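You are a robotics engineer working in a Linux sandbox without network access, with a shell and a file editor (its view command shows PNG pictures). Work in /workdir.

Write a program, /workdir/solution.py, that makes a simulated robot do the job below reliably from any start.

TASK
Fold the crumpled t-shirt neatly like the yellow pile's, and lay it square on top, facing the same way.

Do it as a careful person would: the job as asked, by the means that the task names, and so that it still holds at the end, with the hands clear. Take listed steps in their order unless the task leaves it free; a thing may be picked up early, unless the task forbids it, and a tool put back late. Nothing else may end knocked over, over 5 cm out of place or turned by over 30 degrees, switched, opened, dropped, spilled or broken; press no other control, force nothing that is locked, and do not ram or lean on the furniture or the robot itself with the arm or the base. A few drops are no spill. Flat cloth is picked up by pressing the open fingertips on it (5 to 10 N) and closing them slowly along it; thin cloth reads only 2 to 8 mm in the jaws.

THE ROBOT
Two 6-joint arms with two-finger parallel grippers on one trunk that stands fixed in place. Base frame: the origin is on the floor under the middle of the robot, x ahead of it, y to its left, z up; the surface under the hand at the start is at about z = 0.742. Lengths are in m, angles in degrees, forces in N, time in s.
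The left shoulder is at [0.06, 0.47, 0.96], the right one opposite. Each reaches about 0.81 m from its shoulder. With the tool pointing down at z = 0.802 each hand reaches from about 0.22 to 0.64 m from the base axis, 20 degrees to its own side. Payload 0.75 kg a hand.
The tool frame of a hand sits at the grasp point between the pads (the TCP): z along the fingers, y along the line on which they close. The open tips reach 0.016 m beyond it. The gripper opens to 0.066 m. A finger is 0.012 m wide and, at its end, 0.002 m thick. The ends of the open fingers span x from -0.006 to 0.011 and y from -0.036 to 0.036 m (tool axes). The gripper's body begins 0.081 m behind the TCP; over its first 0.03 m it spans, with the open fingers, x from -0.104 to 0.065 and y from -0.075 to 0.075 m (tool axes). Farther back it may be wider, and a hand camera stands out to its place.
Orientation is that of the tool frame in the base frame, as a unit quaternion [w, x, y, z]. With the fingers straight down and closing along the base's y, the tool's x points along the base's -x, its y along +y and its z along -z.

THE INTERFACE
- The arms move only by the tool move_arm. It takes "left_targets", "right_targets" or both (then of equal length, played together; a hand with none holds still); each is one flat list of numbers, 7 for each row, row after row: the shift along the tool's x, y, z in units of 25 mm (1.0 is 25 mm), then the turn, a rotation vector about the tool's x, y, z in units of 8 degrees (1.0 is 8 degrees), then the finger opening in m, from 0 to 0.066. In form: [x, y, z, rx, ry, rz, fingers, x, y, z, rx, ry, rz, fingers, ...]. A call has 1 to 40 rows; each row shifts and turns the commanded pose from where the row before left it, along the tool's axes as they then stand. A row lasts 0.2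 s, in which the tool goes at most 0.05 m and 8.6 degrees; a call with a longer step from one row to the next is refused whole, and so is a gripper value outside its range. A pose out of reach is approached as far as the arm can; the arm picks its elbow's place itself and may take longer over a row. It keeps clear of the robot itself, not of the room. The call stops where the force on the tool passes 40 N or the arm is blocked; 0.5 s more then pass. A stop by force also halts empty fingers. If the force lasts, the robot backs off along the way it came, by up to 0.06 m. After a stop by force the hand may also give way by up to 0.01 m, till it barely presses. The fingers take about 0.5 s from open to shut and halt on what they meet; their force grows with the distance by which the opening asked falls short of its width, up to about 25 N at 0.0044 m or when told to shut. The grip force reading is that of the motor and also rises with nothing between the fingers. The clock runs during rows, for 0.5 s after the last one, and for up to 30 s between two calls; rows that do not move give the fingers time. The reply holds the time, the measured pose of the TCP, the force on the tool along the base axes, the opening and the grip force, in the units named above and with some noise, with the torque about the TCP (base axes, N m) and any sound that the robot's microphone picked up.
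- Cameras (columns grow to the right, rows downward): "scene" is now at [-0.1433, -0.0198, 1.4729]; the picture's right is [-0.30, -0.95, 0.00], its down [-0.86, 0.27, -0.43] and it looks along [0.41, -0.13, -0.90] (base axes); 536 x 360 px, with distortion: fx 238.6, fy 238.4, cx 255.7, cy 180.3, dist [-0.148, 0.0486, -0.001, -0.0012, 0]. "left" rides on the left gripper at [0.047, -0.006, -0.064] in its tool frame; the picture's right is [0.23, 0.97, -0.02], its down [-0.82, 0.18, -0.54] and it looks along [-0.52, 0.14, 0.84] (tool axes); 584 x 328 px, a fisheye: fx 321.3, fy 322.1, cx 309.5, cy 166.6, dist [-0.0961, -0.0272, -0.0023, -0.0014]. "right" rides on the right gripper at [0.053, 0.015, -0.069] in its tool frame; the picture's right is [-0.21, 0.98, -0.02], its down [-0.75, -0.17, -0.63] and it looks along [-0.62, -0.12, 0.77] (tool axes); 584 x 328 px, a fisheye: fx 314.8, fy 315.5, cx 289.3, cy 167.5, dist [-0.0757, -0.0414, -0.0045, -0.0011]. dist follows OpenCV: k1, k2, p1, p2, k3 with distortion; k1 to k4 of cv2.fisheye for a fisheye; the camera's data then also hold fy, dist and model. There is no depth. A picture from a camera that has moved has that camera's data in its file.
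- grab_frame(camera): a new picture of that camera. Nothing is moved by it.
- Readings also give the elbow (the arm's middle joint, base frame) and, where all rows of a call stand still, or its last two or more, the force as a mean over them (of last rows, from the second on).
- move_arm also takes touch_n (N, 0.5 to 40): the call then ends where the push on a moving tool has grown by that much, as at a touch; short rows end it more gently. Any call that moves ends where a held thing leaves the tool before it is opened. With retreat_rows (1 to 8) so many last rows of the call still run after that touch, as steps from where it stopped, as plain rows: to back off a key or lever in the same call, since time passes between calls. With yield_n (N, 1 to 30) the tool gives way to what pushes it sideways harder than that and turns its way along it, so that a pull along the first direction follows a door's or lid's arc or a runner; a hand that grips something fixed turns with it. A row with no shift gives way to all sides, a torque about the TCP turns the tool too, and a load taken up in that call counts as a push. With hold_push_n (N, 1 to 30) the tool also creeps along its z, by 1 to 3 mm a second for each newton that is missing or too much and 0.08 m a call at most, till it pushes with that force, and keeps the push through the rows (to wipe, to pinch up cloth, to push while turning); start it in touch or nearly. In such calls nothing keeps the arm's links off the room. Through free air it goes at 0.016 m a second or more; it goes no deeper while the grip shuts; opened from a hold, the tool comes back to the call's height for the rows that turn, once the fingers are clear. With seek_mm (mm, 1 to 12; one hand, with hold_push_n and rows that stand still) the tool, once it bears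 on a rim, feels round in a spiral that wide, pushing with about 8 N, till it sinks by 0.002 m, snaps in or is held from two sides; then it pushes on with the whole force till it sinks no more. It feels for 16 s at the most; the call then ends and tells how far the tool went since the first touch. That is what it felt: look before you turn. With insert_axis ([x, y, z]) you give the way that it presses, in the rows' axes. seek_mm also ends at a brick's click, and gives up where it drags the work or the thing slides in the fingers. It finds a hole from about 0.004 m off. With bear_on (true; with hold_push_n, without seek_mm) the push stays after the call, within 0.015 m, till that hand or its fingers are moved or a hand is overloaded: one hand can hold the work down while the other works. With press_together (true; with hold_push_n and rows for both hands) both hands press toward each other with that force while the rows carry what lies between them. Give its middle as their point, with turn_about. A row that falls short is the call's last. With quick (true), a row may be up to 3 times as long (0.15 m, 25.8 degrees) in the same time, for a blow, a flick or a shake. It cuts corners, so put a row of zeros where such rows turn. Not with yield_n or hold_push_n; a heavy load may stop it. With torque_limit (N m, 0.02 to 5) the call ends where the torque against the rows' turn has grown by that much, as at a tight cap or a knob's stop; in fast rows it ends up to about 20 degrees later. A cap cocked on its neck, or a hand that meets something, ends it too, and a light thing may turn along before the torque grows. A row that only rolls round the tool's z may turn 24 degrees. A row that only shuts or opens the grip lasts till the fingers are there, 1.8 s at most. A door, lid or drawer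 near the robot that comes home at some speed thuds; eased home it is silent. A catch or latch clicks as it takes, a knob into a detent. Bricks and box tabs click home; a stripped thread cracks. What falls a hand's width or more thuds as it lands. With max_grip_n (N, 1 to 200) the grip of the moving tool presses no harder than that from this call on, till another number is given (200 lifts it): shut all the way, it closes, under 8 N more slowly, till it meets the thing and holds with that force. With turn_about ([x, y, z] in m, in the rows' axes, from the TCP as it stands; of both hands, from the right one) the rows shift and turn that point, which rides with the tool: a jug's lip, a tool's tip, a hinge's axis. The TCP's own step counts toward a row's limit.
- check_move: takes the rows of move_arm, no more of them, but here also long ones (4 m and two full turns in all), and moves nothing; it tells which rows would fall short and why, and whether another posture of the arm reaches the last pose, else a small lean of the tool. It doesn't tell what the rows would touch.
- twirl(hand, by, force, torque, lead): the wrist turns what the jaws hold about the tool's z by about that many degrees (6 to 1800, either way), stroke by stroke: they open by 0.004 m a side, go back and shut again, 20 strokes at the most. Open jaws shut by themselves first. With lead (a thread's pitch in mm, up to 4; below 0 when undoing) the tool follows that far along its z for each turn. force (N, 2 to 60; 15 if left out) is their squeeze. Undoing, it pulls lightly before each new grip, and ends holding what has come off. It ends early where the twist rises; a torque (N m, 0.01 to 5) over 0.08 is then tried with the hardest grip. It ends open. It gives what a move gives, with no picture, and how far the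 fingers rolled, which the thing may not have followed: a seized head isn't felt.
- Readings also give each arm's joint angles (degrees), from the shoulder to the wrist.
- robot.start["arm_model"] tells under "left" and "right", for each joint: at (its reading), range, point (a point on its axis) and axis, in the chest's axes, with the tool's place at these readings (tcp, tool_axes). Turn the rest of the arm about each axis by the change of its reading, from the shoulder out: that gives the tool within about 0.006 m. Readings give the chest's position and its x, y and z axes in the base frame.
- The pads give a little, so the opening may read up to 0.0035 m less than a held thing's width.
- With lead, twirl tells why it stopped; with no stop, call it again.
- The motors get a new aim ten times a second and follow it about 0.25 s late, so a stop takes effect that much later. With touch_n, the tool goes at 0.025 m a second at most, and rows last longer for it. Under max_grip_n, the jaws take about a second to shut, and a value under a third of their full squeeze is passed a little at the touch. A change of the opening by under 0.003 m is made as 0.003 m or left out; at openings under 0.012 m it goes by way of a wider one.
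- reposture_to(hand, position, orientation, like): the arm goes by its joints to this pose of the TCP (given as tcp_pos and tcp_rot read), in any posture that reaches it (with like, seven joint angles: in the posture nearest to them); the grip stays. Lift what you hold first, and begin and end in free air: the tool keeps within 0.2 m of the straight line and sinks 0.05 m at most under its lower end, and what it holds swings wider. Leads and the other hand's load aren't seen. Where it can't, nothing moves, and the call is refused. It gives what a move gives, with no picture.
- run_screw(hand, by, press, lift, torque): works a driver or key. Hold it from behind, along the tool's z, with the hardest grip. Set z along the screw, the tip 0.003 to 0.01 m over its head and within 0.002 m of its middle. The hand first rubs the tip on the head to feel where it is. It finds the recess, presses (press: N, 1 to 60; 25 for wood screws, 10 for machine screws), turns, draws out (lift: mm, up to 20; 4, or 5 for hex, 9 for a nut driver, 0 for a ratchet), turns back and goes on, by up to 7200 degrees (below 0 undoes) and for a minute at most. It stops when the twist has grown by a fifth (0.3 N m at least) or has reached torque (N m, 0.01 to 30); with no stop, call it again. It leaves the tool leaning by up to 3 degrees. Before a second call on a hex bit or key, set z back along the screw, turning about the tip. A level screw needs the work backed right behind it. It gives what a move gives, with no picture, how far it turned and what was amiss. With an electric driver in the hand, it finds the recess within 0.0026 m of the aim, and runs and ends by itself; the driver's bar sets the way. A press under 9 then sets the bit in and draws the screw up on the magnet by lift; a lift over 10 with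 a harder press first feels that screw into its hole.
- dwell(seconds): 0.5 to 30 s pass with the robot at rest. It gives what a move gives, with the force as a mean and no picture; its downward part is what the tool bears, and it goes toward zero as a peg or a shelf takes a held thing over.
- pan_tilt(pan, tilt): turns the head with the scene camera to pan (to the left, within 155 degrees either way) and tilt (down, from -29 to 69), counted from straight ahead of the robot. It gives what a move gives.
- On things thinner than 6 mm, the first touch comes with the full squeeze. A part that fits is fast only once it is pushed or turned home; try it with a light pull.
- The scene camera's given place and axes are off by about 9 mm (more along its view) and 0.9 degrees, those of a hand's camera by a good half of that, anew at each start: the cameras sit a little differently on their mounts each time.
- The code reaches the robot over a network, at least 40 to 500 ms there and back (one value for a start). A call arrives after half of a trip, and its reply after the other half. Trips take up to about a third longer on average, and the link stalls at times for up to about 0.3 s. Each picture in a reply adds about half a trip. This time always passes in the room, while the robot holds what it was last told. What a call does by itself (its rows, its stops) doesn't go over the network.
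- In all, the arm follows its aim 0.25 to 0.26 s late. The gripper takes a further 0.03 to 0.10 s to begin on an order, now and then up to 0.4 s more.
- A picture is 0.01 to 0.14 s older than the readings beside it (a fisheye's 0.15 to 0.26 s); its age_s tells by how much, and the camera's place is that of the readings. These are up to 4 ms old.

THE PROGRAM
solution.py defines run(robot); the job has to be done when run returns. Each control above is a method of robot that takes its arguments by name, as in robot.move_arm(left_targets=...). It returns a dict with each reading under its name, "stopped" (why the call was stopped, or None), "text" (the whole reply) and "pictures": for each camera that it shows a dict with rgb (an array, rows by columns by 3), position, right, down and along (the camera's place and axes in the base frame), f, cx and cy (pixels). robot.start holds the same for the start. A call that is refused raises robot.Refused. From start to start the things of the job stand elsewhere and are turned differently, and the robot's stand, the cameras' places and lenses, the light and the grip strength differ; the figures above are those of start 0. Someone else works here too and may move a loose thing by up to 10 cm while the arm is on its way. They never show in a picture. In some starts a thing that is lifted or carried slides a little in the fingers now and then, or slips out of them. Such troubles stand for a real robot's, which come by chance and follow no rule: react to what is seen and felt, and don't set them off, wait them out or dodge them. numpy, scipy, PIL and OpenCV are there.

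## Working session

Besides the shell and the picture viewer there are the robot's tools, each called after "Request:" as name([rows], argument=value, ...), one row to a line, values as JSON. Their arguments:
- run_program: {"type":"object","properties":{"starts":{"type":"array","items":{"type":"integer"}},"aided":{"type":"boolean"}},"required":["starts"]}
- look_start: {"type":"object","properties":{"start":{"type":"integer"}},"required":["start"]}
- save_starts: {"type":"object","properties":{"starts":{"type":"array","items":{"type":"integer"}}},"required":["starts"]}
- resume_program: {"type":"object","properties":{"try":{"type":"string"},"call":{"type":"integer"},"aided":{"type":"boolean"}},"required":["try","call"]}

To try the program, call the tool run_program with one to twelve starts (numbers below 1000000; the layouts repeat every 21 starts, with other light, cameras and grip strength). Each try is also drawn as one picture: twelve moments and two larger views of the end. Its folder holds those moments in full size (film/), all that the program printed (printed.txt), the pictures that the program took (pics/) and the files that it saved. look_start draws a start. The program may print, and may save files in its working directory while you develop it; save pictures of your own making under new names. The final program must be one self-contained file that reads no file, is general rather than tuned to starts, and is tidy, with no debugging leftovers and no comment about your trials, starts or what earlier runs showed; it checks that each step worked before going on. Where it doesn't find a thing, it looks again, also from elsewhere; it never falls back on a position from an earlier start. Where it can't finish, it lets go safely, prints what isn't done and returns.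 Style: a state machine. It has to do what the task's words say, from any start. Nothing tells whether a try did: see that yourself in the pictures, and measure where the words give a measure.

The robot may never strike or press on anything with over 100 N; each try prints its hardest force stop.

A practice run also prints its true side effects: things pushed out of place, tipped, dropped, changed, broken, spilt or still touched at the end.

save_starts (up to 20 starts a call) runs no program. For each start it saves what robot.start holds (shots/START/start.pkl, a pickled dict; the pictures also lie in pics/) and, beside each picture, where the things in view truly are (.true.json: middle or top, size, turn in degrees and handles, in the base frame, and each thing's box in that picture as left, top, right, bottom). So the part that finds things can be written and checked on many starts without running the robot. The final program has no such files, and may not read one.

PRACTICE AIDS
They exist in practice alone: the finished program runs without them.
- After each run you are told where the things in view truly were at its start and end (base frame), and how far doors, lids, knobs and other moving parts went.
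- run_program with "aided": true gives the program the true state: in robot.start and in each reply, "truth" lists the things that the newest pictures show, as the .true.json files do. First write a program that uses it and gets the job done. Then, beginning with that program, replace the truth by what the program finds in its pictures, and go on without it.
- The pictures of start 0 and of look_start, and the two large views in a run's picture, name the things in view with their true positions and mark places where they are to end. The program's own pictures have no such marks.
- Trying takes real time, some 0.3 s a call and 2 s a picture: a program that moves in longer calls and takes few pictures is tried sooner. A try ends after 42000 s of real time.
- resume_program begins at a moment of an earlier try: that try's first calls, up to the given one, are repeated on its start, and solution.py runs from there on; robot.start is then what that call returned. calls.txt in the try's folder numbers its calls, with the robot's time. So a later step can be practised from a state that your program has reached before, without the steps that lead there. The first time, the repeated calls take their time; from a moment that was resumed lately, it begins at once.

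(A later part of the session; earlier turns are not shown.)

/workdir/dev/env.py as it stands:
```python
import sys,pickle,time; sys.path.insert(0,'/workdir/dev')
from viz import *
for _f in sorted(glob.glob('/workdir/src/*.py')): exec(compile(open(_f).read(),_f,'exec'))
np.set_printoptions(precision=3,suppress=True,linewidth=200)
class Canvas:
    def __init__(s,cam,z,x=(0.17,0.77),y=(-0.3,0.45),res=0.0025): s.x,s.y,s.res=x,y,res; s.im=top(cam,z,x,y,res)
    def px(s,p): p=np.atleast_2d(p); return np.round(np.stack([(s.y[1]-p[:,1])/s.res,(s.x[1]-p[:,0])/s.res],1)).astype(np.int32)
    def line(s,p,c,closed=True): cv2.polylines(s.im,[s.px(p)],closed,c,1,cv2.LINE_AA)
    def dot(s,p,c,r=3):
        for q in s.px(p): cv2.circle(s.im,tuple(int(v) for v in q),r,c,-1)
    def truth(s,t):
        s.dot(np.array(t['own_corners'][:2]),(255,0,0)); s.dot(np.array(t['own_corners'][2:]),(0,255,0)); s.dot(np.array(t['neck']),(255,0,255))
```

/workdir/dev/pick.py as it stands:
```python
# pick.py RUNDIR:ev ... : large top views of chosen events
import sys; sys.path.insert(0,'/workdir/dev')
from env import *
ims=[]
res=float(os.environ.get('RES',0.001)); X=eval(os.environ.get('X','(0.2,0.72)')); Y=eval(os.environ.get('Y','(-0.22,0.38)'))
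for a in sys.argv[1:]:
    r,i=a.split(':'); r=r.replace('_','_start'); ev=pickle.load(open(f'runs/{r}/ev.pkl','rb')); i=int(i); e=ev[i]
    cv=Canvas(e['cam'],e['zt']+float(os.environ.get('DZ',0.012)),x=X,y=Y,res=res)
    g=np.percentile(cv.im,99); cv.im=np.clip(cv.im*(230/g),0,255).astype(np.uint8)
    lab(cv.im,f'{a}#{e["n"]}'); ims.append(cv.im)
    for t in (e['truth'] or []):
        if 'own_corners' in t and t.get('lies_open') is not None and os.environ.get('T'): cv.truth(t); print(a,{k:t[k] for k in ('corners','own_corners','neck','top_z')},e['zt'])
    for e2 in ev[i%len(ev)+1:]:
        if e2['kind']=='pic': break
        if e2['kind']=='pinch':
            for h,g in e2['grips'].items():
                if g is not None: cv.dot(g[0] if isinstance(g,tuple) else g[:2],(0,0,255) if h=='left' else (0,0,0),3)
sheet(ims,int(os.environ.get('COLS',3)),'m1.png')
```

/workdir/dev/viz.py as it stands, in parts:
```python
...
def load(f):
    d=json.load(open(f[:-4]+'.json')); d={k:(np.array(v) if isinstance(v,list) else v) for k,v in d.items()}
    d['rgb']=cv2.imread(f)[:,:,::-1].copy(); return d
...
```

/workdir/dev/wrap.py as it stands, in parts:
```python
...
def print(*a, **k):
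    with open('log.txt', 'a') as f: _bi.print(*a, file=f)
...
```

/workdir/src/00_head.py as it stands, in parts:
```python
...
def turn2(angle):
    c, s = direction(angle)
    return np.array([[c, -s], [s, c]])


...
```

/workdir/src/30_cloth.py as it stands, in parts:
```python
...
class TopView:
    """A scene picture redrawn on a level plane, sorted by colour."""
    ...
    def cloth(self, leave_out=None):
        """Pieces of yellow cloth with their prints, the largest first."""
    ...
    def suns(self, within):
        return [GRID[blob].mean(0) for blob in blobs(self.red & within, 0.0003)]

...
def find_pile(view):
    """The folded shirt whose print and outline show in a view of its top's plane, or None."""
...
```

```bash
cd /workdir && T=1 python3 dev/pick.py 007_4:17 010_4:3 017_4:1 023_4:3 025_4:1 007_11:18 2>&1 | tail -2; cut -c1-200 runs/025_start4/log.txt | head -30
```

```text
025_4:1 {'corners': [[0.269, 0.081, 0.744], [0.434, -0.055, 0.746], [0.541, 0.084, 0.751], [0.396, 0.21, 0.755]], 'own_corners': [[0.328, 0.097, 0.746], [0.404, 0.159, 0.74], [0.359, 0.081, 0.752], [0.413, 0.134, 0.752]], 'neck': [0.325, 0.149, 0.739], 'top_z': 0.779} 0.737578717940776
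007_11:18 {'corners': [[0.308, -0.188, 0.753], [0.556, -0.182, 0.75], [0.618, 0.175, 0.752], [0.319, 0.2, 0.76]], 'own_corners': [[0.317, -0.173, 0.758], [0.513, -0.163, 0.75], [0.629, 0.115, 0.749], [0.411, 0.136, 0.754]], 'neck': [0.434, 0.234, 0.75], 'top_z': 0.774} 0.748974735148344
  pinch {'left': (array([0.485, 0.066]), 37.0, 0), 'right': (array([0.398, 0.001]), np.float64(37.0), np.float64(30.0))} (0.045,) {}
  #94 t=195.2 w=2 rows=9 {'quick': True} 
       l goal [ 0.485  0.066  0.838 37.     0.   ] err [-2.  2. -4.] F [-3.9, 3.5, 0.5] w 0.0451 0.0
       r goal [ 0.398  0.001  0.838 37.    30.   ] err [-3. -4. -5.] F [-1.0, -2.2, -0.7] w 0.0451 0.1
  #95 t=196.2 w=4 rows=2  
       l goal [ 0.485  0.066  0.763 37.     0.   ] err [-3.  3. -0.] F [0.8, -0.1, 0.5] w 0.0451 0.1
       r goal [ 0.398  0.001  0.763 37.    30.   ] err [-0. -1. -3.] F [0.0, 0.5, 0.9] w 0.0451 0.0
  #96 t=197.3 w=15 rows=2  
       l goal [ 0.485  0.065  0.741 37.     0.   ] err [0. 1. 2.] F [-1.1, 1.0, 3.7] w 0.0451 0.1
       r goal [ 0.397 -0.001  0.744 37.    30.   ] err [1. 1. 1.] F [0.9, -0.8, 3.5] w 0.0451 0.0
  #97 t=200.2 w=59 rows=6 {'hold_push_n': 6} 
       l goal [ 0.485  0.065  0.741 37.     0.   ] err [1. 0. 1.] F [-2.5, 3.0, 7.5] w 0.0062 20.0
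       r goal [ 0.397 -0.001  0.744 37.    30.   ] err [2. 3. 0.] F [-2.3, -3.5, 7.8] w 0.0058 20.8
  #98 t=203.3 w=98 rows=12  
       l goal [  0.341   0.212   0.993  50.    -30.   ] err [ -2.  -4. -11.] F [-0.2, -2.3, 0.0] w 0.0059 19.9
       r goal [ 0.267  0.123  0.993 50.    60.   ] err [  1.  -2. -25.] F [1.9, 0.9, -1.2] w 0.0054 20.5
  #99 t=207.1 w=147 rows=12  
       l goal [ 0.517  0.064  0.768 50.    -5.   ] err [-8.  2. -9.] F [-4.0, 2.9, 0.7] w 0.0059 19.5
       r goal [ 0.443 -0.024  0.768 50.    35.   ] err [-8. -1. -8.] F [-0.8, -1.4, 1.0] w 0.0054 19.4
  #100 t=213.7 w=222 rows=3  
       l goal [ 0.515  0.073  0.827 50.    -5.   ] err [ -7.   3. -28.] F [-0.2, -0.3, -1.5] w 0.025 0.1
       r goal [ 0.421 -0.051  0.817 50.    35.   ] err [ -5.  -1. -20.] F [0.8, 2.2, -0.8] w 0.0254 0.1
  #101 t=216.2 w=224 rows=9 {'quick': True} 
       l goal [0.27 0.52 1.04 0.   0.  ] err [-1. -2. -9.] F [0.6, 0.6, 0.7] w 0.025 0.0
       r goal [ 0.27 -0.6   1.06  0.    0.  ] err [-2.  7. -9.] F [-1.2, 0.0, -0.9] w 0.0254 0.1
  picture 1 call #102 look/_bp2
  pinch {'right': (array([0.476, 0.023]), np.float64(50.0), np.float64(40.0))} (0.066,) {}
  #103 t=219.2 w=228 rows=9 {'quick': True} 
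       r goal [ 0.476  0.023  0.838 50.    40.   ] err [ -9.  -6. -14.] F [-2.1, -2.1, 0.4] w 0.0654 0.1
  #104 t=220.2 w=231 rows=2  
```

View /workdir/m1.png

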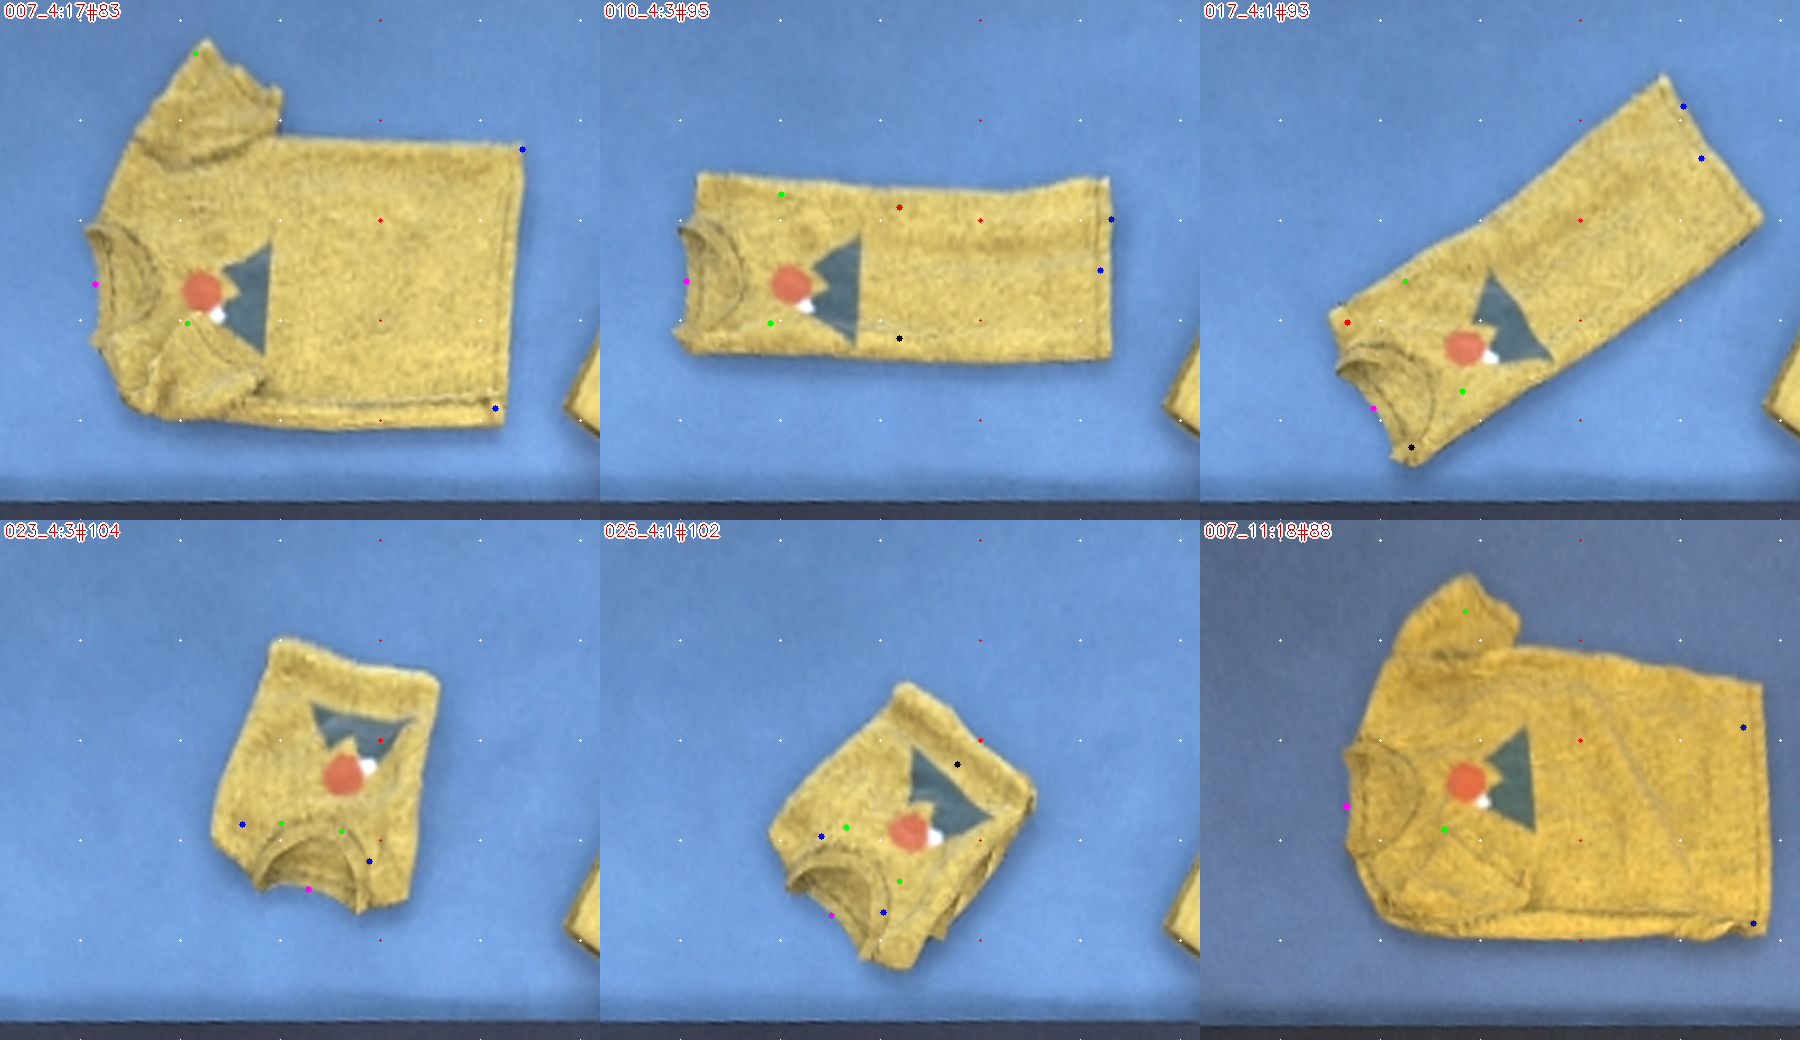

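```bash
cd /workdir && cat > dev/t8.py <<'E'
import sys; sys.path.insert(0,'/workdir/dev')
from env import *
for n,r in enumerate(sorted(glob.glob('runs/007_*'))):
    ev=pickle.load(open(r+'/ev.pkl','rb')); e=ev[3]
    v=TopView(e['cam'],e['zt']+e['ph']); P=find_pile(v)
    T=[t for t in e['truth'] if 'shirt' in t['name'] and t.get('lies_open') is None]
    if n==0: print(T)
    sun=min(v.suns(np.any(v.cloth(),0)),key=lambda s:np.linalg.norm(s-P.centre))
    loc=lambda p: (turn2(-P.facing)@(np.array(p[:2])-P.centre)*1e3).round()
    print(r[-8:],round(P.facing,1),round(P.scale,3),'ph',round(e['ph'],4),'sun',loc(sun),[(loc(t['centre']),t.get('turn'),t.get('yaw'),t.get('turn_deg')) for t in T], round(e['cam']['f']))
E
python3 dev/t8.py
```

```text
[{'name': 'folded yellow t-shirt', 'centre': [0.321, -0.269, 0.773], 'size': [0.189, 0.229, 0.021], 'yaw': -84.0, 'tilt': 0, 'foot_top_z': [0.763, 0.784]}]
7_start0 6.0 1.009 ph 0.0376 sun [-4.  0.] [(array([ 1., -1.]), None, -84.0, None)] 239
7_start1 -5.8 0.975 ph 0.0384 sun [-2.  0.] [] 238
_start11 -5.6 0.983 ph 0.0384 sun [-3. -0.] [(array([ 5., -4.]), None, -95.0, None)] 333
_start12 -1.4 0.972 ph 0.0386 sun [-2. -0.] [(array([ 6., -5.]), None, -92.0, None), (array([19.,  1.]), None, -94.0, None)] 232
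_start13 -9.8 0.978 ph 0.0386 sun [-3.  0.] [] 276
_start19 -13.1 0.996 ph 0.0389 sun [-4.  0.] [(array([ 4., -3.]), None, -103.0, None), (array([15., -4.]), None, -106.0, None)] 277
7_start2 2.3 1.003 ph 0.0384 sun [-3.  1.] [(array([-2.,  2.]), None, -88.0, None), (array([10., 10.]), None, -90.0, None)] 284
7_start3 2.1 0.98 ph 0.0389 sun [-2. -0.] [(array([ 6., -5.]), None, -88.0, None)] 240
7_start4 -28.7 0.972 ph 0.0378 sun [-2. -0.] [(array([ 2., -4.]), None, -119.0, None), (array([9., 3.]), None, -121.0, None)] 293
7_start5 -2.9 0.973 ph 0.0372 sun [-2. -0.] [(array([ 5., -3.]), None, -93.0, None), (array([15., -2.]), None, -96.0, None)] 250
7_start7 14.6 0.976 ph 0.0382 sun [-2. -1.] [] 291
7_start8 34.2 0.996 ph 0.0379 sun [-4. -0.] [] 233
```

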